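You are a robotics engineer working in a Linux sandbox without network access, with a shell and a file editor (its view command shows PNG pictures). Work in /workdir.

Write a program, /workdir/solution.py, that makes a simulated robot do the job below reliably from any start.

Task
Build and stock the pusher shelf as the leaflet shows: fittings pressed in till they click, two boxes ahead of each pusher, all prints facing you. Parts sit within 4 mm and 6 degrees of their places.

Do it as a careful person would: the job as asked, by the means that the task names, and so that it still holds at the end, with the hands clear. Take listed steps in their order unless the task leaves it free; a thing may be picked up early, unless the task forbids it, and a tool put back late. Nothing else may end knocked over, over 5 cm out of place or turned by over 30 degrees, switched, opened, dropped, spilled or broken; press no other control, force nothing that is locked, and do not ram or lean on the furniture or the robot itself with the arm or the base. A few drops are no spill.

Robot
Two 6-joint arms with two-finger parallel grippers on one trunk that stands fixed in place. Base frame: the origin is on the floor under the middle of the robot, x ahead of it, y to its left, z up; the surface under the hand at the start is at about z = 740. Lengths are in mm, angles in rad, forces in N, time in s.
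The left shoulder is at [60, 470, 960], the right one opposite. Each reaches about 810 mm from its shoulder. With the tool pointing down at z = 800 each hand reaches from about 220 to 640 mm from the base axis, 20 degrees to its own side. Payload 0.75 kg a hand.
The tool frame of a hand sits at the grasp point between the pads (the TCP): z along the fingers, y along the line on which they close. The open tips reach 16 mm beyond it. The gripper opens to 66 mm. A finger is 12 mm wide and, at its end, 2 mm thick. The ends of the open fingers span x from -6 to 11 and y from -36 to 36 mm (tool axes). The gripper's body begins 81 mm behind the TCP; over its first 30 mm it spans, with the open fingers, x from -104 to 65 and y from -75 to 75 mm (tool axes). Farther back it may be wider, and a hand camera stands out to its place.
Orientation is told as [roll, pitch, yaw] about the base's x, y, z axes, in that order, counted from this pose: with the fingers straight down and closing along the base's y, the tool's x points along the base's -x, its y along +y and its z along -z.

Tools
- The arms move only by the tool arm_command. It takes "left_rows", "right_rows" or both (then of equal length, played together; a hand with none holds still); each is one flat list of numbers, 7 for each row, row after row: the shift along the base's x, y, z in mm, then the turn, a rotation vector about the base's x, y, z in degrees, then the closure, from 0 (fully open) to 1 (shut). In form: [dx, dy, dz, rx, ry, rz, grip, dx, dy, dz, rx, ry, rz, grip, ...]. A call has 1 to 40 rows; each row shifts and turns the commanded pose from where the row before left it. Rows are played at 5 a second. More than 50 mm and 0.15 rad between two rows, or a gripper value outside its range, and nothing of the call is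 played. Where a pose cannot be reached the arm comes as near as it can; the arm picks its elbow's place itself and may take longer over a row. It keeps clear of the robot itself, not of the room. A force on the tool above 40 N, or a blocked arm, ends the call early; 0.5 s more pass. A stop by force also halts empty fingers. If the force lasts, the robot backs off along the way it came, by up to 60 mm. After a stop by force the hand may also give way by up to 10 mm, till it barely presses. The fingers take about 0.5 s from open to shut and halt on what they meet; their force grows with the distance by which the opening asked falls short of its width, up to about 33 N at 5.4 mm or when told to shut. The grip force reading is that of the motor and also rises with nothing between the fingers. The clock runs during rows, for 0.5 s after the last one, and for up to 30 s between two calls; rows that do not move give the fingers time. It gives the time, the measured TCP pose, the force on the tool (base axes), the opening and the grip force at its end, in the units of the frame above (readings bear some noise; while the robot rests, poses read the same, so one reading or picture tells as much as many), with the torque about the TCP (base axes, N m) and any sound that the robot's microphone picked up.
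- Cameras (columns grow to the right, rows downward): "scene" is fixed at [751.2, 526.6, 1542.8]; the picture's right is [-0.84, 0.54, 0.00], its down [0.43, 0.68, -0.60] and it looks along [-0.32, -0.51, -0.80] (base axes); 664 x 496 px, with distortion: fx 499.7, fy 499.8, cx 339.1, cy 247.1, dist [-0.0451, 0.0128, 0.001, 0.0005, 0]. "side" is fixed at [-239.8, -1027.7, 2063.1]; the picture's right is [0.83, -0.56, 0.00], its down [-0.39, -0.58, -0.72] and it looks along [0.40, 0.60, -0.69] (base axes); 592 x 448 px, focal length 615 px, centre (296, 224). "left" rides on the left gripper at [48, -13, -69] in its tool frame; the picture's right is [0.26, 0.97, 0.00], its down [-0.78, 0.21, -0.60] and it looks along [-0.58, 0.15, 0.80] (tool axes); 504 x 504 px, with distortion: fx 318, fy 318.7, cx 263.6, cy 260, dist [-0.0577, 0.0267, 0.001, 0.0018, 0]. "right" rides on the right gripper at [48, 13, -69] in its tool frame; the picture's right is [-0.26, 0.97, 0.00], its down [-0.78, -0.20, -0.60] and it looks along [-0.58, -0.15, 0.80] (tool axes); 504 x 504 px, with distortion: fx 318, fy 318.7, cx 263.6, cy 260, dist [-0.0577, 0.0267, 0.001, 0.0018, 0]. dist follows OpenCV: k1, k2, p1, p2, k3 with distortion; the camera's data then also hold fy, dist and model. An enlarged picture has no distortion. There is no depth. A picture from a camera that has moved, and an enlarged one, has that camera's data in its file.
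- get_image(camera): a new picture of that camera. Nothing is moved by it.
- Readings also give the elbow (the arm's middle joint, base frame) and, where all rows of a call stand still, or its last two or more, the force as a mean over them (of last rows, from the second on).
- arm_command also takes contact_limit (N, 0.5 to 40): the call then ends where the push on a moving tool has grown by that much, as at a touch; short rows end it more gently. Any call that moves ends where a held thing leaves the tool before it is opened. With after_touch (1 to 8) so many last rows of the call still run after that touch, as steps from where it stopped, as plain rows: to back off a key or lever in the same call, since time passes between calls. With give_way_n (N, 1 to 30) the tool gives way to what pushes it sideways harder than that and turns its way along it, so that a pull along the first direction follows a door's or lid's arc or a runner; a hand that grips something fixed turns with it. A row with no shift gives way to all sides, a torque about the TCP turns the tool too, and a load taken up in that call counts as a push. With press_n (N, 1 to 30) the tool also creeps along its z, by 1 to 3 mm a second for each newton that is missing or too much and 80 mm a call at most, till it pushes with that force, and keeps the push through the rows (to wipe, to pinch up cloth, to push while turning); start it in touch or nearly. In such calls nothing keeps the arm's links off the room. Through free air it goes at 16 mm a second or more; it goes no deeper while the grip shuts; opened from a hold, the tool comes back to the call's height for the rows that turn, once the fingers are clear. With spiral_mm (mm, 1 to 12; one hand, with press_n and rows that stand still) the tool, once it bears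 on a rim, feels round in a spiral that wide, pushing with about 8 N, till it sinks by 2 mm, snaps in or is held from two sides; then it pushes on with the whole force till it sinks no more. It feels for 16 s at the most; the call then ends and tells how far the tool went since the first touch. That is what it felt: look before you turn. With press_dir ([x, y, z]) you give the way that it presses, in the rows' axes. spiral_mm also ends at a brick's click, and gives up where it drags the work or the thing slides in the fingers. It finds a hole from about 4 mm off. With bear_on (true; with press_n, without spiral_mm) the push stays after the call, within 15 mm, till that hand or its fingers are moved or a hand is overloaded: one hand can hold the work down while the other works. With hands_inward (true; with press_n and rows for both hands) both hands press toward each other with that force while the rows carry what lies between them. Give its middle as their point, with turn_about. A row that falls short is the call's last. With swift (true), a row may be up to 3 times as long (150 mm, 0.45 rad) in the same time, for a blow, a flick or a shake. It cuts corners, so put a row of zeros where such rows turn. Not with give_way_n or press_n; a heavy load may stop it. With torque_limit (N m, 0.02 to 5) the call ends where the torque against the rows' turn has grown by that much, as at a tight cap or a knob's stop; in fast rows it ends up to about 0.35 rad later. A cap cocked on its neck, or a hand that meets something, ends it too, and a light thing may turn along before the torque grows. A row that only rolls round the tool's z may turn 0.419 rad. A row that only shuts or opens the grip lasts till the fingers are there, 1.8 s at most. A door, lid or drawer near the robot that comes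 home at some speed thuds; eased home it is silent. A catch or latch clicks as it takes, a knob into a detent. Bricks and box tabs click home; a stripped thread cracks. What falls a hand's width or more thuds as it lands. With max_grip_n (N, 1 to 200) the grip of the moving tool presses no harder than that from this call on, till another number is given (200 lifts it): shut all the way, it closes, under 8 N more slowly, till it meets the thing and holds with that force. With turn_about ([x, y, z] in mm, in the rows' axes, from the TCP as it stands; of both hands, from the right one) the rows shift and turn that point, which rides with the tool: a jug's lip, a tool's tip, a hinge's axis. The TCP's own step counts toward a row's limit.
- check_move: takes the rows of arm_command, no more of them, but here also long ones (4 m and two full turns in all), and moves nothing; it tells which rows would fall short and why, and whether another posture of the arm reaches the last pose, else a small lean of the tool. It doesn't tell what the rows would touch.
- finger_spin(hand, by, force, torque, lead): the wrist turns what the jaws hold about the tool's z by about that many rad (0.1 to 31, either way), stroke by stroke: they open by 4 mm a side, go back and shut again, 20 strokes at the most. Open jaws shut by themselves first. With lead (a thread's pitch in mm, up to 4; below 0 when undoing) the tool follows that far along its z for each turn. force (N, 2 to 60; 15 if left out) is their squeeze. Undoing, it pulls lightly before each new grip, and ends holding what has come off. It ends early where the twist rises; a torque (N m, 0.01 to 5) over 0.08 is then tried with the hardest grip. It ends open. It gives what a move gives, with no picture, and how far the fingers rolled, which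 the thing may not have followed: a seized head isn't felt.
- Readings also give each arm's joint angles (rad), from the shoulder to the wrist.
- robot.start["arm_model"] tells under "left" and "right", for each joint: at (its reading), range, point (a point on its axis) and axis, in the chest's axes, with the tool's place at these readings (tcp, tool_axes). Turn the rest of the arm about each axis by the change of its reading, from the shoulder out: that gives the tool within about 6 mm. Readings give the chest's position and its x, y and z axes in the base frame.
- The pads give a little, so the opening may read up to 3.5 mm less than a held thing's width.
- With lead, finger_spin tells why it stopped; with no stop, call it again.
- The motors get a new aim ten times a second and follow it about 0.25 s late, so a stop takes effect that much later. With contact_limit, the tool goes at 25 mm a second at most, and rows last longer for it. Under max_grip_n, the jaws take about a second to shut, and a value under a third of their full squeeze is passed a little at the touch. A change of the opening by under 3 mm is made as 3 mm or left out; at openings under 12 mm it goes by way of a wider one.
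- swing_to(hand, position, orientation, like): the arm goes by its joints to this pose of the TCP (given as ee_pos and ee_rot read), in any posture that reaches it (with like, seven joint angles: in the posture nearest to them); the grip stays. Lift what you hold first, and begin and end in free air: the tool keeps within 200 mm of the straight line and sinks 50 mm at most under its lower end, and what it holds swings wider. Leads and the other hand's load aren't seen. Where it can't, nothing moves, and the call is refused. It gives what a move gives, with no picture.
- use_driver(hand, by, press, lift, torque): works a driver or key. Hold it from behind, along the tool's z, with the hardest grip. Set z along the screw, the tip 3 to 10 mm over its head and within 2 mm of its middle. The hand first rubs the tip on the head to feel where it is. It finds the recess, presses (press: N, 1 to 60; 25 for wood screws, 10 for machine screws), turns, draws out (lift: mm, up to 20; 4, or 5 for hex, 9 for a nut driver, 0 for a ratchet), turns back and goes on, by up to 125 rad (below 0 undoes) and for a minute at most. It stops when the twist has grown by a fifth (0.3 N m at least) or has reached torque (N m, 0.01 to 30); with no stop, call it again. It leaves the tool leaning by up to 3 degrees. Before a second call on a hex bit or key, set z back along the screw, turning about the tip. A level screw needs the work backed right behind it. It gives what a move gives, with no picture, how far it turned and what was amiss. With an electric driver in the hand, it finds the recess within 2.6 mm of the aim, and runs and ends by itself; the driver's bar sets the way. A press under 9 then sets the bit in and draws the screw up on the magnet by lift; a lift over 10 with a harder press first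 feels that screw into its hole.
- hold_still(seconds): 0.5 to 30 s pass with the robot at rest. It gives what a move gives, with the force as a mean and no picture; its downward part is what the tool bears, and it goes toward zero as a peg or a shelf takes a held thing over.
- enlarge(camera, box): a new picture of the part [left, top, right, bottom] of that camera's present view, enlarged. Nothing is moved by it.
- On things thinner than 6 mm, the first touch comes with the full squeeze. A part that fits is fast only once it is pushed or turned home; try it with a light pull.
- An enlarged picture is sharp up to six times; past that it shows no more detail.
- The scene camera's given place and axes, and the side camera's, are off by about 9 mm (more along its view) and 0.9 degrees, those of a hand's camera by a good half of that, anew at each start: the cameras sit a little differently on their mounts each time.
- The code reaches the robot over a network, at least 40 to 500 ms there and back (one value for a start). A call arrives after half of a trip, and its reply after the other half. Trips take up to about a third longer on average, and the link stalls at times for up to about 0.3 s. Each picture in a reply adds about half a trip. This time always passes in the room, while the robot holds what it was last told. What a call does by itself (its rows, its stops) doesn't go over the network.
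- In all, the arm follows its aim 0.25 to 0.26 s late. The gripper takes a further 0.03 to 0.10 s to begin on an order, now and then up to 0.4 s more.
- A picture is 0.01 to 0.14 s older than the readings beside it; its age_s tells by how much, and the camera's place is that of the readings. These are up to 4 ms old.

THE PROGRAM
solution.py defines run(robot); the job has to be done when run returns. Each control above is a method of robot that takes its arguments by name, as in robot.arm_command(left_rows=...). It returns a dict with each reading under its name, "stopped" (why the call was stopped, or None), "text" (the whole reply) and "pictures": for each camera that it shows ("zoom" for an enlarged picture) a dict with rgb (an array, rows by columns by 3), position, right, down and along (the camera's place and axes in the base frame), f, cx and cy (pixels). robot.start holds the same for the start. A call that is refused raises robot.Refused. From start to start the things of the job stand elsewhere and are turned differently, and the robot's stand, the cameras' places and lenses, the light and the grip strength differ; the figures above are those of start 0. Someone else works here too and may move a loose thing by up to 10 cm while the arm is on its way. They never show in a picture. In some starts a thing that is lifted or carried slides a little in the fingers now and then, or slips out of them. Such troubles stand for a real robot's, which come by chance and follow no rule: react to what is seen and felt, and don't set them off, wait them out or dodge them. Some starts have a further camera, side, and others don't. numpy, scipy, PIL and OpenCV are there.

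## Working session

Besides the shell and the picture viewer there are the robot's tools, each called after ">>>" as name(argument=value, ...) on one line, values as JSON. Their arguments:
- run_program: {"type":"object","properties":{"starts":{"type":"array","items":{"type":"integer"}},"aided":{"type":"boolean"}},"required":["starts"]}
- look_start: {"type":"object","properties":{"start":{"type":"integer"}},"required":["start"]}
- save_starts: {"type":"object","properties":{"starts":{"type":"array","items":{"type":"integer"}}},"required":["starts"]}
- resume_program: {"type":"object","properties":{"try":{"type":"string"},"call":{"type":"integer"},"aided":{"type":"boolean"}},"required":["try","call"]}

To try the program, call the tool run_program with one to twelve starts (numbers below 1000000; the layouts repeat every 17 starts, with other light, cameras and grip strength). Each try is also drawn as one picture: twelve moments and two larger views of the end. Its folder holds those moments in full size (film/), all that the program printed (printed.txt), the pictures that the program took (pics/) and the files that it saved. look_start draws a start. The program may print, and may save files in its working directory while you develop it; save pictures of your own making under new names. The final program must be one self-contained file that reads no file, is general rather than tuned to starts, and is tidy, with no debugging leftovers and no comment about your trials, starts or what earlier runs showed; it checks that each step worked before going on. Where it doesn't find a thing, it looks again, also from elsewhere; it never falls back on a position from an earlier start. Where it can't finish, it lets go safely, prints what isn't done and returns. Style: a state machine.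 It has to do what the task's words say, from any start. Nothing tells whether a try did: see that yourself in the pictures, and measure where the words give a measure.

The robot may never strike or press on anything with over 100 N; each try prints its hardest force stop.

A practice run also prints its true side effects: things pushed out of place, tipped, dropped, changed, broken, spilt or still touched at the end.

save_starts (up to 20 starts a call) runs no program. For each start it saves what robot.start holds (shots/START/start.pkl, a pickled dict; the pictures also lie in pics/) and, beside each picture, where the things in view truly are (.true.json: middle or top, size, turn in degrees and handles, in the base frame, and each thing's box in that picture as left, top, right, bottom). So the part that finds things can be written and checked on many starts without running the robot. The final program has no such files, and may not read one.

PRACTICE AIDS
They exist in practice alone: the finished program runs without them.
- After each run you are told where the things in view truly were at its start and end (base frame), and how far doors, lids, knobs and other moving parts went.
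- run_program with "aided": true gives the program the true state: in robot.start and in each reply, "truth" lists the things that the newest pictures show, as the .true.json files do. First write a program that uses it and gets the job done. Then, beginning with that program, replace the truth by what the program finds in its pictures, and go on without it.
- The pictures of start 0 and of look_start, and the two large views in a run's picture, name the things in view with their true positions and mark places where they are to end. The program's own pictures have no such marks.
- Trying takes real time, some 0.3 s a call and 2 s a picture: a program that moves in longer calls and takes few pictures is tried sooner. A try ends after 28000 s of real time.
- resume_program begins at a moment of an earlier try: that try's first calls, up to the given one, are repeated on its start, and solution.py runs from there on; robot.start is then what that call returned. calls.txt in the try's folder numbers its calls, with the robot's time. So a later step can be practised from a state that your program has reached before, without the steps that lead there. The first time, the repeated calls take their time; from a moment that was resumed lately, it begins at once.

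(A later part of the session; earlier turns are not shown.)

```bash
cd /workdir; cat src/d_arm.py src/f_eyes.py
```

```text
# -------------------------------------------------------------------------------------------------- arms

Load = namedtuple("Load", "thing grip pose")
LEVER = np.array([1, 1, 1, 200, 200, 200])


class Link:
    """The robot's controls, with its newest readings and what it has heard."""

    def __init__(self, robot):
        self.robot = robot
        self.readings = dict(robot.start)
        self.clicks = 0

    def call(self, control, **arguments):
        try:
            reply = getattr(self.robot, control)(**arguments)
        except self.robot.Refused as refusal:
            raise Trouble(f"{control} was refused: {refusal}") from refusal
        self.readings.update(reply)
        self.clicks += any(sound in str(reply.get("heard")) for sound in ("snap", "click"))
        return reply


class Arm:
    """One arm.  Its joints and its tool are the true ones: the readings plus the calibrated offsets."""

    PLAY = np.array([4, 12, 7, 3, 2, 5]) * 1e-3
    STIFFNESS = np.array([200.0, 265.0, 227.0, 40.0, 37.0, 25.0])

    def __init__(self, link, side):
        self.link, self.side = link, side
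        self.offsets = self.usual_offsets = np.zeros(6)
        self.lead = self.strain = np.zeros(6)
        self.closure = 0.0
        self.load = None
        along = unit(np.array([-0.577, 0.1526 * SIGN[side], 0.8024]))
        right = unit(np.array([0.1526 * SIGN[side], 0.577, 0.0]))
        self.mount = make_pose(np.array([right, np.cross(along, right), along]).T, [47.9, -12.7 * SIGN[side], -69.1])

    def reading(self, name):
        return np.array(self.link.readings[f"{self.side}_{name}"], float)

    @property
    def joints(self):
        rotation = Rotation.from_euler("xyz", self.reading("ee_rot")).as_matrix()
        return solve_joints(self.side, make_pose(rotation, self.reading("ee_pos")) @ TOOL_DOWN) + self.offsets

    @property
    def tool(self):
        return tool_pose(self.side, self.joints)

    @property
    def width(self):
        return float(self.reading("width"))

    @property
    def holding(self):
        """Whether the fingers still have the width of their load between them."""
        return self.load is not None and max(0.6, self.load.grip.width - 4) < self.width < self.load.grip.width + 3

    def blocks(self, joints=None):
        """The arm with its load, now or at other joint angles."""
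        joints = self.joints if joints is None else joints
        body = arm_blocks(self.side, joints, self.width)
        return body + self.load.thing.shape.hull.at(tool_pose(self.side, joints) @ self.load.pose) if self.load else body

    def send(self, rows, **options):
        """Plays rows of shifts and turns; a stop or a lost load is trouble."""
        for first in range(0, len(rows), 40):
            flat = [float(value) for row in rows[first:first + 40] for value in (*row, self.closure)]
            stopped = self.link.call("arm_command", **{f"{self.side}_rows": flat}, **options)["stopped"]
            if self.load:
                self.load.thing.pose = self.tool @ self.load.pose
                if not self.holding:
                    raise Trouble(f"the {self.load.thing.kind} has left the {self.side} hand")
            if stopped and "spiral_mm" not in options:
                self.strain = np.zeros(6)
                raise Trouble(f"the {self.side} arm was stopped: {stopped}")

    def play(self, path, stride):
        """Moves the motors' aim from here through joint angles, and keeps count of how far the arm stays behind."""
        rows, start = [], self.joints
        for first, last in zip([start, *path], path):
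            for count in itertools.count(1):
                poses = tool_pose(self.side, np.linspace(first, last, count + 1) - self.offsets)
                steps = difference(poses[:-1], poses[1:])
                if norm(steps[:, :3]).max() <= stride and norm(steps[:, 3:]).max() <= min(0.14, stride / 200):
                    break
            rows += list(steps / [1, 1, 1, DEG, DEG, DEG])
        self.send(rows + [np.zeros(6)] * (1 + (stride > 10) + (stride > 30)))
        self.strain = self.strain + path[-1] - self.joints

    def follow(self, path, stride=45.0):
        """Moves through joint angles, leading each joint by the play that it has to take up."""
        start = self.joints
        change = path[-1] - start
        wanted = np.sign(change) * self.PLAY * 0.8 - self.lead
        extra = np.where((abs(change) > 0.0008) & (wanted * change > 0), wanted, 0)
        self.play(np.array(path) + extra, stride)
        moved = self.joints - start
        self.lead = np.where(abs(moved) > 0.003, np.sign(moved) * self.PLAY,
                             np.clip(self.lead + change + extra - moved, -self.PLAY, self.PLAY))

    def go_straight(self, goal, stride=20.0, tries=2):
        """Moves the tool in a straight line, and once more if it has come to rest too far off."""
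        for _ in range(tries):
            gap = difference(self.tool, goal)
            path = solve_joints(self.side, between(self.tool, goal, int(norm(gap * LEVER) / stride) + 1))
            if joint_room(path[1:]).min() < -0.15:
                raise Trouble(f"the {self.side} arm cannot reach that far")
            self.follow(path[1:], stride * 1.2)
            if norm(difference(self.tool, goal)[:3]) < 4:
                break

    def home_in(self, goal, point=TIP, tolerance=0.7, tries=7):
        """Brings a point of the tool frame, and the yaw, to their goal; gives what is left.

        Small errors are taken up by the wrist and the shoulder alone, as the other joints stick.
        """
        for attempt in itertools.count():
            error = difference(self.tool @ shift(*point), goal @ shift(*point))[[0, 1, 2, 5]] * [1, 1, 1, 70]
            if abs(error).max() < tolerance or attempt == tries:
                return error[:3]
            short = 0.35 * error[Z] * (error[Z] < -2.5)
            if norm(error[:2]) > 3:
                change = solve_joints(self.side, shift(z=-short) @ goal) - self.joints
            else:
                slopes = jacobian(self.side, self.joints, point)[[0, 1, 2, 5]] * [[1], [1], [1], [70]]
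                used, wanted = ([1, 3, 4, 5], [0, 1, 2, 3]) if not -0.3 < error[Z] < tolerance else ([3, 4, 5], [0, 1, 3])
                change = np.zeros(6)
                change[used] = np.linalg.solve(slopes[wanted][:, used], (error - [0, 0, short, 0])[wanted])
            self.follow([self.joints + change], 8.0)

    def rise(self, height):
        self.go_straight(raised(self.side, self.tool, height), tries=1)

    def mark_slack(self):
        """Notes that the tool touches nothing yet."""
        self.strain = np.zeros(6)

    def push(self, force, point=TIP):
        """Leans on a point with this much more downward force, giving each joint its share."""
        torques = jacobian(self.side, self.joints, point)[Z] * -force / 1000
        self.play([self.joints + torques / self.STIFFNESS], 4.0)

    def press(self, limit, point=TIP):
        """Pushes down harder and harder, till something clicks or the force has grown by the limit."""
        clicks, start = self.link.clicks, self.reading("contact_force")[Z]
        for _ in range(int(limit / 5) + 3):
            force = self.reading("contact_force")[Z]
            if self.link.clicks > clicks or force - start > limit - 2 or force > 32:
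                break
            self.push(5, point)

    def ease(self):
        """Takes back the force that has built up since the tool was slack."""
        self.play([self.joints - self.strain], 10.0)
        self.lead = self.strain = np.zeros(6)

    def open_to(self, width):
        closure = float(np.clip(1 - width / FULL_OPENING, 0, 1))
        if closure != self.closure:
            self.closure = closure
            self.send([np.zeros(6)])

    def take(self, thing, grip):
        """Shuts the fingers on a thing, which they centre and square up between them."""
        self.open_to(0)
        seen = difference(invert(grip.pose) @ shift(*apply(grip.pose, TIP)),
                          invert(self.tool) @ thing.pose @ shift(*apply(grip.pose, TIP)))
        self.load = Load(thing, grip, shift(*TIP) @ twist(seen * [1, 0, 1, 0, 1, 0]) @ shift(*-TIP) @ invert(grip.pose))
        if not self.holding:
            raise Trouble(f"the {self.side} hand has missed the {thing.kind}")

    def let_go(self, play):
        self.load = None
        self.open_to(self.width + play)


# ----------------------------------------------------------------------------------------------- looking

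FIXED = np.zeros(6)
ON_TABLE = np.array([4, 4, 0, 0, 0, 0.04])
IN_SLOT = np.array([3, 2, 1, 0.04, 0.04, 0.02])
IN_HAND = np.array([2.5, 0.4, 2.5, 0.04, 0.08, 0.015])
JOINT_DRIFT = np.array([0.003, 0.003, 0.003, 0.006, 0.006, 0.006])
FAR, NEAR = (26, 16, 9, 5, 3), (10, 6, 3, 3)
FOUND = 0.3

# Viewpoints of the left arm, mirrored for the right: x, y, azimuth, elevation, distance and roll.
DECK_VIEWS = ((0, 0, -10, 45, 380, 25), (0, 0, -85, 48, 340, -20), (0, 0, -125, 58, 350, 0), (0, 0, -45, 70, 330, 40))
CLOSE_VIEWS = ((0, 0, -30, 80, 360, 0), (0, 0, 15, 58, 340, 0), (0, 0, -85, 58, 340, 0))
TABLE_VIEWS = ((370, 60, -25, 78, 370, 0), (560, 60, -35, 62, 400, 0), (330, 330, 0, 80, 400, 0), (600, 340, 0, 68, 410, 0),
               (480, 430, -75, 85, 400, 0), (480, 230, -80, 62, 370, 0), (480, 330, 70, 65, 360, 0))
TABLE_REGION = np.array([[190.0, -520.0], [850.0, 580.0]])


class Eyes:
    """Takes pictures with the hand cameras and brings the world up to date from them."""

    def __init__(self, link, world):
        self.link, self.world, self.arms = link, world, world.arms

    def look(self, arm, target=None, radius=110.0):
        """A view from where the hand is; with a target, the part around it enlarged."""
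        if target is None:
            picture = self.link.call("get_image", camera=arm.side)["pictures"][arm.side]
        else:
            lens = self.link.robot.start["pictures"][arm.side]
            x, y, depth = apply(invert(arm.tool @ arm.mount), target)
            size = min(lens["rgb"].shape[:2])
            half = np.clip(radius * lens["f"] / depth, 45, size / 2)
            column, row = np.clip(np.array([x, y]) * lens["f"] / depth + [lens["cx"], lens["cy"]], half, size - half)
            box = [int(edge) for edge in (column - half, row - half, column + half, row + half)]
            picture = self.link.call("enlarge", camera=arm.side, box=box)["pictures"]["zoom"]
        view, other = View(picture, arm), self.arms[OTHER[arm.side]]
        view.others = arm_blocks(other.side, other.joints, other.width)
        return view

    def measure(self, views, freedoms, reaches):
        """Fits things, each with its freedom, and the joints' drift; gives the share of each outline that fits.

        Nothing is changed if the first thing is not there.
        """
        world, things = self.world, list(freedoms)
        starts = np.array([world.local_pose(thing) for thing in things])
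        pivots = shift(*np.transpose([TIP if thing in world.holders else thing.shape.hull.at(start).corners().mean((0, 1))
                                      for thing, start in zip(things, starts)]))
        spreads = np.array([JOINT_DRIFT, JOINT_DRIFT, *freedoms.values()])
        free = spreads > 0

        def place(values):
            motions = np.zeros(spreads.shape)
            motions[free] = values
            for arm, drift in zip(self.arms.values(), motions):
                arm.offsets = arm.usual_offsets + drift
            for view in views:
                arm = self.arms[view.side]
                view.pose = tool_pose(arm.side, view.joints + arm.offsets) @ arm.mount
            world.set_local_poses(dict(zip(things, pivots @ twist(motions[2:]) @ invert(pivots) @ starts)))

        match = fit(views, things, place, spreads[free], reaches, [thing for thing in world.things if thing not in freedoms])
        if share(match) < FOUND:
            place(np.zeros(free.sum()))
        return {thing: share(match, index) for index, thing in enumerate(things)}

    def freedom(self, thing):
        if thing in self.world.holders:
            return IN_HAND
        if thing in self.world.seats:
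            return FIXED if thing.kind in CLICKING else IN_SLOT
        return IN_SLOT if thing.hull.corners()[..., Z].min() > TABLE + 2 else ON_TABLE

    def landmarks(self, views, first):
        """A thing, and the others near it that the views show, each with its freedom."""
        near = [thing for thing in self.world.things if thing.kind != "leaflet" and thing.hull.gap(first.hull, 80) < 80
                and any(view.shows(thing.hull.corners()).any() for view in views)]
        return {thing: self.freedom(thing) for thing in (first, *near)}

    def catch(self, views, thing):
        """Tries a thing at several poses near its own, as it may have slid, and keeps the one that fits best."""
        world, start, trials = self.world, self.world.local_pose(thing), []
        for slide in (0, -13, 13):
            world.set_local_poses({thing: start @ shift(*(slide * thing.shape.length))})
            found = self.measure(views, {thing: 1.5 * self.freedom(thing)}, FAR)[thing]
            trials.append((found - abs(slide) / 600, world.local_pose(thing)))
        found, pose = max(trials, key=lambda trial: trial[0])
        world.set_local_poses({thing: pose if found > FOUND else start})

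    def confirm(self, views, thing, afresh=False):
        """Measures a thing among its neighbours; it is trouble if it is not about where it was."""
        if afresh:
            self.catch(views, thing)
        if self.measure(views, self.landmarks(views, thing), NEAR)[thing] < FOUND:
            raise Trouble(f"the {thing.kind} is not where it was")

    # -- finding things

    def find(self, views, wanted, region, toppled=False):
        """Searches a region for things that are not known yet, as many of each kind as are wanted."""
        world, wanted = self.world, Counter(wanted)
        chart = Chart([view.without(world.things) for view in views], *region)
        guesses = [guess for kind, count in wanted.items() for guess in
                   candidates(chart, kind, SHAPES[kind].rests[:None if toppled or kind == "divider" else 1], 2 * count + 2)]
        for merit, thing in sorted(guesses, key=lambda guess: -guess[0]):
            known = join([other.hull for other in world.things if other.kind != "leaflet"])
            if merit > FOUND and wanted[thing.kind] > 0 and thing.hull.gap(known, 5) > -3:
                wanted[thing.kind] -= 1
                world.things.append(thing if thing.kind in BOX_LOOKS else polished(chart.views, thing))

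    def audit(self, views):
        """Checks the things that the views show: forgets the parts that are gone, and finds deck and stand anew."""
        world = self.world
        for thing in (world.deck, world.stand, *world.loose):
            shown = [view for view in best_views(views, thing) if view.shows(thing.hull.corners()).mean() > 0.7]
            if len(shown) > 1 and self.measure(shown, self.landmarks(shown, thing), NEAR)[thing] < FOUND:
                if thing in (world.deck, world.stand):
                    self.follow(views, thing)
                else:
                    world.things.remove(thing)

    def follow(self, views, base):
        """Looks for the deck or the stand near its old place; what it carries goes along."""
        world = self.world
        chart = Chart(views, base.pose[:2, 3] - 260, base.pose[:2, 3] + 260)
        merit, found = max(candidates(chart, "slab" if base is world.deck else "stand", [np.eye(4)], 3),
                           key=lambda guess: guess[0], default=(0, None))
        if merit > FOUND:
            motion = found.pose @ turn(Z, np.pi * (found.pose[:2, X] @ base.pose[:2, X] < 0)) @ invert(base.pose)
            riders = [thing for thing in world.loose if thing.hull.gap(base.hull, 1) < 0]
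            world.set_local_poses({thing: motion @ thing.pose for thing in (base, *riders)})

    def find_stand_parts(self, views):
        """Finds which way round the stand is, by its flag, and what it holds."""
        stand = self.world.stand

        def yellowness(pose):
            card = apply(pose @ IN_STAND["flag"], [(x, 0, z) for x in (-12, 0, 12) for z in (35, 55, 75)])
            return sum((view.shows(card) & hues(view.image)["yellow"][tuple(view.project(card).astype(int).clip(0, 500).T[::-1])]).sum()
                       for view in views)

        stand.pose = max((stand.pose, stand.pose @ turn(Z, np.pi)), key=yellowness)
        self.world.things += [Thing(kind, stand.pose @ place) for kind, place in IN_STAND.items()]

    def find_leaflet(self, views):
        """The leaflet's board stands behind the deck; if it is not seen, it is taken to be right behind it."""
        world = self.world
        back, (x, y) = world.deck.hull.corners()[..., X].max(), world.deck.pose[:2, 3]
        chart = Chart([view.without(world.things) for view in views], (x + 60, y - 200), (x + 330, y + 200))
        boards = [Thing("leaflet", on_table(*pose[:2, 3], FACING_ROBOT + wrap(2 * (yaw_of(pose) - FACING_ROBOT)) / 2))
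                  for pose in chart.search("leaflet", np.eye(4), 4)]
        guesses = [(share(settle(best_views(views, board, 5), board, reaches=(20, 12, 7, 4, 3))), board) for board in boards]
        guesses = [(found, board) for found, board in guesses if found > 0.45 and board.pose[X, 3] > back]
        world.things.append(max(guesses, key=lambda guess: guess[0])[1] if guesses
                            else Thing("leaflet", on_table(back + 50, y, FACING_ROBOT)))

    def recalibrate(self, views, reaches):
        things = [thing for thing in self.world.things if thing.kind in ("deck", "stand", *BOX_LOOKS)]
        fit(views, things, *calibration(self.arms, views, things, 0.5), reaches)
        for arm in self.arms.values():
            arm.usual_offsets = arm.offsets
```

```bash
cd /workdir; cat src/e_plan.py
```

```text
# ---------------------------------------------------------------------------------------------- planning

BUILDER, HELPER = "right", "left"
OTHER = {"left": "right", "right": "left"}
HOME = {side: solve_joints(side, shift(330, 400 * SIGN[side], 1040) @ TOOL_DOWN) for side in SIGN}
FACING_ROBOT = -90 * DEG
UNFIT = -1000.0

Leg = namedtuple("Leg", "side grip target")
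Plan = namedtuple("Plan", "score thing step legs")


def levelled(tools):
    """Tool poses rolled about the fingertips until these are at one height, and kept above the table."""
    roll = np.arctan(tools[..., Z, Y] / np.minimum(tools[..., Z, Z], -1e-6))
    tips = tools @ shift(*TIP) @ turn(X, -roll)
    return shift(z=np.maximum(TABLE - 1 - tips[..., Z, 3] + 4.8 * abs(tips[..., Z, X]), 0)) @ tips @ shift(*-TIP)


def one_grip(family, index):
    return family._replace(pose=family.pose[index], merit=family.merit[index])


class World:
    """Where everything is, and what the arms can do among it."""

    def __init__(self, arms):
        self.arms = arms
        self.deck = self.stand = None
        self.things = []
        self.seats = {}
        self.bounds = np.array([[200.0, -520.0], [850.0, 580.0]])
        self.random = np.random.default_rng(0)

    @property
    def holders(self):
        return {arm.load.thing: arm for arm in self.arms.values() if arm.load}

    @property
    def loose(self):
        """The parts that are still to be built in and that no hand holds."""
        wanted = {step.kind for step in STEPS}
        return [thing for thing in self.things if thing.kind in wanted and thing not in (*self.seats, *self.holders)]

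    def local_pose(self, thing):
        """A thing's pose in the frame of what carries it: a tool, the deck or the table."""
        return self.holders[thing].load.pose if thing in self.holders else self.seats.get(thing, thing.pose)

    def set_local_poses(self, poses):
        """Sets such poses, and moves held and seated things along with what carries them."""
        for thing, pose in poses.items():
            thing.pose = pose
            if thing in self.seats:
                self.seats[thing] = pose
        for thing, arm in self.holders.items():
            arm.load = arm.load._replace(pose=poses.get(thing, arm.load.pose))
            thing.pose = arm.tool @ arm.load.pose
        for thing, seat in self.seats.items():
            thing.pose = self.deck.pose @ seat

    def seat(self, thing, pose):
        self.seats[thing] = pose
        thing.pose = self.deck.pose @ pose

    def obstacles(self, *left_out):
        """The things, and what may stand beyond them to either side."""
        (_, right), (_, left) = self.bounds
        beyond = blocks(BLACK, (200, 1000, right - 400, right - 45, TABLE, TABLE + 90),
                        (200, 1000, left + 45, left + 400, TABLE, TABLE + 40))
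        return join([thing.hull for thing in self.things if thing not in (*left_out, *self.holders)]) + beyond

    # -- single poses and ways between them

    def rate(self, side, ways, opening, obstacles, touched=None):
        """How good each way (a row of tool poses) is: the room around the hand, in the joints, and little lean."""
        joints = solve_joints(side, ways)
        room = joint_room(joints).min(1)
        scores = np.full(len(ways), UNFIT)
        fit_ones = np.flatnonzero((room > 0) & (ways[:, :, Z, Z].max(1) < -0.6))
        body = arm_blocks(side, joints[fit_ones], opening)
        gap = body.gap(obstacles, 8).min(1, initial=8)
        clear = (gap > 0.5) & (HAND.at(ways[fit_ones]).gap(TABLE_TOP + self.deck.hull, 6).min(1, initial=6) > 5)
        if touched:
            clear &= body.gap(touched, 2).min(1, initial=2) > 1
        lean = np.arccos(-ways[fit_ones, -1, Z, Z].clip(-1, 1))
        scores[fit_ones] = np.where(clear, 4 * np.sqrt(abs(gap)) + 20 * np.minimum(room[fit_ones], 0.3) - 7 * lean, UNFIT)
        return scores

    def route(self, arm, goal):
        """Joint angles that lead the arm clear of everything to its goal, or None."""
        side, start = arm.side, arm.joints
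        obstacles = self.obstacles() + TABLE_TOP + self.arms[OTHER[side]].blocks().grown(20)
        ends = arm.blocks(np.array([start, goal])).gap(obstacles, 25)
        lifted = [[solve_joints(side, raised(side, tool_pose(side, end), height)) for height in (0, 40, 90, 150)]
                  for end in (start, goal)]
        ways = [[start, first, last, goal] for first, last in itertools.product(*lifted)]
        ways += [[start, first, via, last, goal] for first, last in itertools.product(lifted[0][1:], lifted[1][1:])
                 for via in (HOME[side], (HOME[side] + (first + last) / 2) / 2)]
        for way in sorted(ways, key=lambda way: norm(np.diff(way, axis=0) * [3, 3, 3, 1, 1, 0.5]).sum()):
            joints = np.concatenate([np.linspace(a, b, int(abs(b - a).max() / 0.03) + 2) for a, b in zip(way, way[1:])])
            tips = apply(tool_pose(side, joints), TIP)
            needed = np.minimum(18, np.minimum(ends[0] - 3 + 0.25 * norm(tips - tips[0]), ends[1] - 3 + 0.25 * norm(tips - tips[-1])))
            if joint_room(np.array(way[1:-1])).min() > -0.15 and (arm.blocks(joints).gap(obstacles, 20) >= needed).all():
                return [b for a, b in zip(way, way[1:]) if abs(b - a).max() > 1e-4] or [goal]
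        return None

    def viewpoint(self, arm, target, azimuth, elevation, distance, roll=0.0, points=None, also=NOTHING):
        """Joint angles from which the hand's camera sees the target about as asked, and sees these points."""
        tried = np.array(list(itertools.product((0, -15, 15, -30, 30, -50, 50), (0, -10, 10, -20, 20), (0, -50, 50, 110), (0, -35, 35))))
        azimuths, elevations, distances, rolls = (tried + (azimuth, elevation, distance, roll)).T
        cameras = (shift(*target) @ turn(Z, azimuths * DEG) @ turn(Y, elevations * DEG) @ shift(x=-distances)
                   @ turn(X, rolls * DEG) @ turn(Y, -18 * DEG) @ make_pose([[0, 0, 1], [1, 0, 0], [0, 1, 0]], (0, 0, 0)))
        joints = solve_joints(arm.side, cameras @ invert(arm.mount))
        costs = norm(tried * [1, 1.3, 0.25, 0.6])
        obstacles = self.obstacles() + TABLE_TOP + also.grown(15)
        best, least = None, np.inf
        for k in (k for k in np.argsort(costs) if joint_room(joints[k]) > 0.08):
            if costs[k] >= least:
                break
            if arm.blocks(joints[k]).gap(obstacles, 31) > 30:
                hidden = 0
                if points is not None:
                    rays = points - cameras[k, :3, 3]
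                    scene = join([thing.parts for thing in self.things]) + also
                    hidden = (scene.trace(cameras[k, :3, 3], unit(rays))[0] < norm(rays) - 3).mean()
                if costs[k] + 120 * hidden < least:
                    best, least = joints[k], costs[k] + 120 * hidden
        return best

    def touch(self, side, thing, point, slide=(0, 0, 0)):
        """The best grip, with its merit, for the shut fingertips to press on a point of a thing and slide it."""
        place = apply(thing.pose, point)
        toward = np.arctan2(*(place - SHOULDER[side])[1::-1])
        way, lean, spin = np.array(list(itertools.product((0, -30, 30), range(0, 51, 5), range(0, 360, 20)))).T * DEG
        tips = turn(Z, toward + way) @ turn(Y, -lean) @ turn(Z, spin) @ TOOL_DOWN
        tools = shift(*place[:2], place[Z] + 4.8 * abs(tips[:, Z, X])) @ tips @ shift(*-TIP)
        under = thing.shape.hull.at(shift(z=-4) @ thing.pose)
        scores = self.rate(side, np.stack([shift(z=30) @ tools, tools], 1), 0, self.obstacles(thing, self.deck), under)
        scores += np.minimum(self.rate(side, shift(*slide) @ tools[:, None], 0, self.obstacles(thing, self.deck)), 0)
        scores -= 8 * lean + 0.5 * abs(solve_joints(side, tools)[:, 5] - self.arms[side].joints[5])
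        return Grip(invert(thing.pose) @ tools[scores.argmax()], 0, 0, scores.max())

    # -- grips

    def pick_scores(self, side, thing, pose, wanted=None):
        """For each family of grips, how well each (wanted) one takes the thing at this pose."""
        scores, obstacles = [], self.obstacles(thing)
        for k, family in enumerate(GRIPS[thing.kind]):
            tools = pose @ family.pose
            chosen = (abs(tools[:, Z, Y]) < 0.2) & (tools[:, Z, Z] < -0.6) & (True if wanted is None else wanted[k] > UNFIT / 2)
            ways = shift(z=np.array([50, 22, 0])) @ levelled(tools[chosen])[:, None]
            scores.append(np.full(len(tools), UNFIT))
            scores[k][chosen] = family.merit[chosen] + self.rate(side, ways, family.opening, obstacles, thing.shape.hull.at(pose))
        return scores

    def seat_scores(self, thing, step, flip):
        """The same for bringing the thing to its seat."""
        poses = self.deck.pose @ way_in(step) @ turn(Z, flip)
        yielding = [other for other, seat in self.seats.items() if (step.kind, other.kind) == ("fence", "track")
                    or step.kind in BOX_LOOKS and abs(seat[X, 3] - step.seat[X, 3]) < 5]
        obstacles = self.obstacles(thing, self.deck, *yielding)
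        scores = [np.full(len(family.pose), UNFIT) for family in GRIPS[thing.kind]]
        for k, family in enumerate(GRIPS[thing.kind][:2 if thing.kind == "track" else 1]):
            scores[k] = family.merit + self.rate(BUILDER, poses @ family.pose[:, None], family.width + 7, obstacles)
        return scores

    @staticmethod
    def best_grip(thing, *score_lists):
        sums = [sum(scores) for scores in zip(*score_lists)]
        k = int(np.argmax([scores.max() for scores in sums]))
        return sums[k].max(), one_grip(GRIPS[thing.kind][k], sums[k].argmax())

    @staticmethod
    def good_grips(thing, scores, count):
        ranked = sorted(((score, k, i) for k, family in enumerate(scores) for i, score in enumerate(family)
                         if score > UNFIT / 2), reverse=True)
        return [(score, one_grip(GRIPS[thing.kind][k], i)) for score, k, i in ranked[:count]]

    # -- whole transfers

    def spots(self, thing, up, obstacles, sides):
        """Free places within these arms' reach where the thing could lie with a given side up, the best first."""
        places = self.random.uniform(*self.bounds, (12000, 2))
        reaches = np.array([norm(places - SHOULDER[side][:2]) for side in sides])
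        yaws = self.random.integers(0, 4, len(places)) * np.pi / 2 + self.random.choice([0, 0, 0, -0.3, 0.3, 0.75], len(places))
        poses = on_table(*places.T, yaws) @ max(thing.shape.rests, key=lambda rest: rest[Z, :3] @ up)
        corners = np.array([apply(poses, corner)[:, :2] for corner in thing.shape.hull.corners().reshape(-1, 3)])
        inside = ((corners >= self.bounds[0]) & (corners <= self.bounds[1])).all((0, 2)) & (reaches.max(0) < 700)
        gaps = thing.shape.hull.at(poses[inside]).gap(obstacles, 30)
        costs = np.maximum(reaches, 540).sum(0)[inside] + 0.1 * norm(places[inside] - thing.pose[:2, 3]) - 3 * gaps
        return [poses[inside][k] for k in np.argsort(costs)[:1500] if gaps[k] > 11]

    def plan_by_table(self, thing, seats=None, keep_out=NOTHING):
        """Puts the thing down where the builder can take it for its seat; without seats, just out of the way."""
        best = Plan(UNFIT, thing, None, [])
        for side in SIGN:
            picks = self.pick_scores(side, thing, thing.pose)
            if max(map(np.max, picks)) < UNFIT / 2:
                continue
            tested = 0
            for pose in self.spots(thing, thing.pose[Z, :3], self.obstacles(thing) + keep_out, (side, BUILDER if seats else side))[:400]:
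                score, grip = self.best_grip(thing, picks, self.pick_scores(side, thing, pose, picks))
                if seats and score > best.score:
                    score = min(score, max(self.best_grip(thing, seat, self.pick_scores(BUILDER, thing, pose, seat))[0] for seat in seats))
                if score > best.score:
                    best = Plan(score, thing, None, [Leg(side, grip, pose)])
                tested += best.score > UNFIT / 2
                if tested > 50:
                    break
        return best

    def plan_put_down(self, arm):
        """Gets rid of what an arm holds: back into the stand, or onto a free place."""
        thing, grip, _ = arm.load
        obstacles = self.obstacles(thing)
        poses = np.array(self.spots(thing, -grip.pose[:3, Z], obstacles, [arm.side])).reshape(-1, 4, 4)
        if thing.kind in IN_STAND and grip.pose[Z, Z] < -0.6:
            poses = self.stand.pose @ IN_STAND[thing.kind] @ turn(Z, np.array([0, np.pi]))
        scores = self.rate(arm.side, shift(z=np.array([50, 22, 0])) @ (poses @ grip.pose)[:, None], grip.opening, obstacles)
        if scores.max(initial=UNFIT) < UNFIT / 2:
            raise Trouble(f"there is no place to put the {thing.kind} down")
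        return Plan(scores.max(), thing, None, [Leg(arm.side, grip, poses[scores.argmax()])])

    def plan_drag(self, thing):
        """Draws a flat thing with a fingertip to where a hand can take it."""
        best = Plan(UNFIT, thing, None, [])
        middle = thing.shape.hull.poses[-1, :3, 3] + thing.shape.hull.halves[-1] * np.round(thing.pose[Z, :3])
        for side, bearing, length in itertools.product(SIGN, np.arange(0, 360, 20) * DEG, (50, 90, 130, 170)):
            slide = length * np.array([np.cos(bearing), np.sin(bearing), 0])
            poses = between(thing.pose, shift(*slide) @ thing.pose, 8)
            gaps = thing.shape.hull.at(poses).gap(self.obstacles(thing), 25)
            score = max(map(np.max, self.pick_scores(side, thing, poses[-1]))) + 0.3 * gaps[2:].min() - length / 40
            if score > best.score and gaps.min() > min(8, gaps[0] - 1):
                grip = self.touch(side, thing, middle, slide)
                if grip.merit > UNFIT / 2:
                    best = Plan(score, thing, None, [Leg(side, grip, poses)])
        return best

    def meeting(self, thing, grips):
        """The best pose in the air for the thing to pass between hands with these grips, and its score."""
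        left, right = (grips[side].pose[:3, Z] for side in ("left", "right"))
        down, across = unit(left + right), unit(right - left)
        upright = make_pose([np.cross(across, -down), across, -down], (0, 0, 0))
        middle = np.mean([apply(grip.pose, TIP) for grip in grips.values()], 0)
        x, y, yaw, pitch, roll = np.array(list(itertools.product(
            (380, 470), (-40, 40), (-0.7, -0.35, 0, 0.35, 0.7), (0, -0.35, -0.7), (-0.4, 0, 0.4)))).T
        poses = shift(x, y, TABLE + 190) @ turn(Z, yaw) @ turn(Y, pitch) @ turn(X, roll) @ upright @ shift(*-middle)
        joints = {side: solve_joints(side, (poses @ grip.pose)[:, None] @ shift(z=np.array([0, -70]))) for side, grip in grips.items()}
        room = np.minimum(*(joint_room(way).min(1) for way in joints.values()))
        for k in (k for k in np.argsort(-room)[:6] if room[k] > 0.05):
            bodies = [arm_blocks(side, joints[side][k, 0], grips[side].opening) for side in SIGN]
            if (bodies[0].gap(bodies[1], 8) > 7
                    and (bodies[0] + bodies[1] + thing.shape.hull.at(poses[k])).gap(self.obstacles(thing), 26) > 25):
                return 20 * min(room[k], 0.3), poses[k]
        return UNFIT, None

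    def handovers(self, thing, giver, held, taken):
        """Ways to pass the thing from one of the held grips to one of the taken ones: score, both grips, pose."""
        pairs = []
        for (first, give), (second, take) in itertools.product(held, taken):
            if -0.5 < give.pose[:3, Z] @ take.pose[:3, Z] < 0.62 and norm(apply(give.pose, TIP) - apply(take.pose, TIP)) > 25:
                pairs.append((first + second, give, take))
        found = []
        for score, give, take in sorted(pairs, key=lambda pair: -pair[0])[:400]:
            hands = [(fingers(grip.opening) + HAND).at(grip.pose) for grip in (give, take)]
            gap = hands[0].gap(hands[1], 25)
            if gap > 10:
                room, pose = self.meeting(thing, {giver: give, OTHER[giver]: take})
                if pose is not None:
                    found.append((score + room + 0.3 * gap - 13.5, give, take, pose))
                if len(found) > 12:
                    break
        return found

    def plan_by_hand(self, thing, step, picks, seat, flip):
        """Passes the thing from the helper to the builder; if need be from the builder to the helper first."""
        target = step.seat @ turn(Z, flip)
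        finals = self.good_grips(thing, seat, 40)
        plans = [Plan(score, thing, step, [Leg(HELPER, give, pose), Leg(BUILDER, take, target)]) for score, give, take, pose
                 in self.handovers(thing, HELPER, self.good_grips(thing, picks[HELPER], 80), finals)]
        if not plans and max(map(np.max, picks[BUILDER])) > UNFIT / 2:
            every = self.good_grips(thing, [family.merit + self.random.uniform(8, 14, len(family.merit))
                                            for family in GRIPS[thing.kind]], 400)
            for score, middle, take, second in self.handovers(thing, HELPER, every, finals[:10]):
                plans += [Plan(min(score, other) - 5, thing, step,
                               [Leg(BUILDER, give, first), Leg(HELPER, middle, second), Leg(BUILDER, take, target)])
                          for other, give, _, first in self.handovers(thing, BUILDER, self.good_grips(thing, picks[BUILDER], 40), [(12, middle)])]
        return max(plans, key=lambda plan: plan.score, default=Plan(UNFIT, thing, step, []))

    def plan_part(self, steps, things, direct_only=False):
        """The best plan to bring one of the things toward the seat of one of the steps."""
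        flips = (0, np.pi) if things[0].kind in REVERSIBLE else (0,)
        seats = [(step, flip, self.seat_scores(things[0], step, flip)) for step in steps for flip in flips]
        seats = [entry for entry in seats if max(map(np.max, entry[2])) > UNFIT / 2]
        picks = {thing: {side: self.pick_scores(side, thing, thing.pose) for side in SIGN} for thing in things}
        plans = [Plan(UNFIT, None, None, [])]
        for thing, (step, flip, seat) in itertools.product(things, seats):
            score, grip = self.best_grip(thing, picks[thing][BUILDER], seat)
            plans.append(Plan(score, thing, step, [Leg(BUILDER, grip, step.seat @ turn(Z, flip))]))
        for thing in sorted(things, key=lambda thing: -max(map(np.max, picks[thing][HELPER] + picks[thing][BUILDER]))):
            if direct_only or not seats or max(plan.score for plan in plans) > 14:
                break
            first = [entry for entry in seats if entry[0] is seats[0][0]]
            if thing.pose[Z, Z] > 0.9 and thing.kind not in IN_STAND:
                plan = self.plan_by_table(thing, [seat for _, _, seat in first])
                plans.append(plan._replace(score=plan.score - 4 - 10 * thing.moves))
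            if max(plan.score for plan in plans) < 14:
                for step, flip, seat in first:
                    plan = self.plan_by_hand(thing, step, picks[thing], seat, flip)
                    plans.append(plan._replace(score=plan.score - 8))
        if seats and not direct_only and max(plan.score for plan in plans) < UNFIT / 2:
            plans += [self.plan_drag(thing) for thing in things if thing.hull.corners()[..., Z].max() < TABLE + 20]
        best = max(plans, key=lambda plan: plan.score)
        return best if best.score > UNFIT / 2 else None

    # -- the deck's place

    @staticmethod
    def stretch(deck_poses):
        """How far the builder has to reach for the far side of the deck."""
        return norm(apply(deck_poses, (DIVIDER_X[0], -10, 0))[..., :2] - SHOULDER[BUILDER][:2])

    @property
    def deck_is_placed(self):
        return (self.stretch(self.deck.pose) < 655 and abs(wrap(yaw_of(self.deck.pose) - FACING_ROBOT)) < 4 * DEG
                and self.deck.hull.gap(self.stand.hull, 20) > 8)

    def deck_way(self):
        """Poses that slide and turn the deck to a place within reach; for each, the things in its way."""
        (x, y), yaw = self.deck.pose[:2, 3], yaw_of(self.deck.pose)
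        angle = wrap(FACING_ROBOT - yaw)
        hull = self.deck.shape.hull
        fixed = join([thing.hull for thing in self.things if thing.kind in ("stand", "leaflet")])
        loose = [thing for thing in self.loose if thing.kind not in IN_STAND]
        grid = np.array(list(itertools.product(np.arange(380, 660, 12.0), np.arange(-240, 140, 15.0))))
        goals = on_table(*grid.T, FACING_ROBOT)
        ends = grid[(self.stretch(goals) < 642) & (hull.at(goals).gap(fixed, 25) > 22)]
        pivots = np.array([[x, y]])
        if abs(angle) > 12 * DEG:
            turning = hull.at(on_table(grid[:, :1], grid[:, 1:], yaw + np.linspace(0, angle, 9))).gap(fixed, 30).min(1)
            pivots = np.concatenate([pivots, grid[turning > min(12, turning.max() - 2)]])

        def way(pivot, end):
            marks = np.array([(x, y, yaw), (*pivot, yaw), (*pivot, yaw + angle), (*end, yaw + angle)])
            marks = marks[[0, 3]] if len(pivots) == 1 else marks
            return on_table(*np.concatenate([marks[:1]] + [np.linspace(a, b, int(norm((b - a) * [1, 1, 145]) / 12) + 2)[1:]
                                                            for a, b in zip(marks, marks[1:])]).T)

        def length(pivot, end):
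            return norm(pivot - (x, y)) + norm(end - pivot) + 0.8 * max(self.stretch(on_table(*end, FACING_ROBOT)), 600)

        options = [(pivot, end) for pivot in pivots for end in sorted(ends, key=lambda end: length(pivot, end))[:60 // len(pivots) + 2]]
        best, least = None, np.inf
        for pivot, end in sorted(options, key=lambda option: length(*option))[:300]:
            poses = way(pivot, end)
            swept = hull.at(poses)
            gaps = swept.gap(fixed, 8)
            if length(pivot, end) < least and gaps.min() >= min(7, gaps[0] - 1):
                gaps = np.array([swept.gap(thing.hull, 14) for thing in loose])
                blocked = gaps < np.minimum(13, gaps[:, :1] - 1)
                cost = length(pivot, end) + sum((50 if thing.kind == "track" else 110) * row.any() for thing, row in zip(loose, blocked))
                if cost < least:
                    best, least = (poses, [[loose[i] for i in np.flatnonzero(column)] for column in blocked.T]), cost
        if best is None:
            raise Trouble("there is no room to bring the deck within reach")
        return best

    def plan_stroke(self, poses):
        """The hand and grip that take the deck farthest along these poses, and the poses that they manage."""
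        riders = join([thing.shape.hull.at(seat) for thing, seat in self.seats.items()])
        obstacles, plans = self.obstacles(self.deck, *self.seats), []
        for side, family in itertools.product(SIGN, GRIPS["deck"]):
            usable = np.flatnonzero((fingers(family.opening) + HAND).at(family.pose).gap(riders, 3) > 2)
            ways = poses @ family.pose[usable, None]
            counts = np.cumprod(joint_room(solve_joints(side, ways)) > 0.05, 1).sum(1)
            marks = np.linspace(0, np.maximum(counts - 1, 0), 7, axis=1).astype(int)
            ways, ends = ways[np.arange(len(ways))[:, None], marks], poses[marks[:, -1]]
            levers, travel = apply(ways[:, 0], TIP)[:, :2] - poses[0, :2, 3], unit(ends[:, :2, 3] - poses[0, :2, 3])
            askew = (abs(levers[:, X] * travel[:, Y] - levers[:, Y] * travel[:, X])
                     + 2 * norm(levers) * np.minimum(abs(wrap(yaw_of(ends) - yaw_of(poses[0]))), 0.4))
            scores = 0.5 * self.rate(side, np.concatenate([shift(z=40) @ ways[:, :1], ways], 1), family.opening, obstacles)
            scores += 14 * counts / len(poses) + family.merit[usable] - askew / 8 + UNFIT * (counts < min(4, len(poses)))
            plans += [Plan(scores[k], self.deck, None, [Leg(side, one_grip(family, usable[k]), poses[:counts[k]])])
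                      for k in np.flatnonzero(scores > UNFIT / 4)]
        return max(plans, key=lambda plan: plan.score, default=None)

    def plan_clearing(self, things, keep_out):
        """Takes one of the things out of a zone, or else takes away a box that fills its only place."""
        boxes = [thing for thing in self.loose if thing.kind in BOX_LOOKS]
        for thing in things:
            plan = self.plan_by_table(thing, keep_out=keep_out)
            if plan.score > UNFIT / 2:
                return plan
        for thing, box in itertools.product(things, boxes):
            if box is not thing and box.moves < 2:
                without = copy.copy(self)
                without.things = [other for other in self.things if other is not box]
                wish = without.plan_by_table(thing, keep_out=keep_out)
                if wish.score > UNFIT / 2:
                    places = [thing.shape.hull.at(pose).grown(15) for pose in (thing.pose, wish.legs[0].target)]
                    plan = self.plan_by_table(box, keep_out=keep_out + join(places))
                    if plan.score > UNFIT / 2:
                        return plan
        return None

    def plan_deck(self, track_steps):
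        """What to do next to get the deck to its place: slide it, or clear its way."""
        poses, blockers = self.deck_way()
        free = next((k for k, things in enumerate(blockers) if things), len(poses))
        if free == len(poses):
            return self.plan_stroke(poses)
        in_the_way = list(dict.fromkeys(thing for things in blockers for thing in things))
        tracks = [thing for thing in in_the_way if thing.kind == "track"]
        squared = abs(wrap(yaw_of(poses[0]) - FACING_ROBOT)) < 6 * DEG
        seating = self.plan_part(track_steps, tracks, direct_only=True) if tracks and squared else None
        if seating and seating.score > 25:
            return seating
        swept = join([self.deck.shape.hull.at(pose).grown(4) for pose in (*poses[::2], poses[-1])])
        return self.plan_clearing(in_the_way, swept) or free > 4 and self.plan_stroke(poses[:free - 1]) or seating
```

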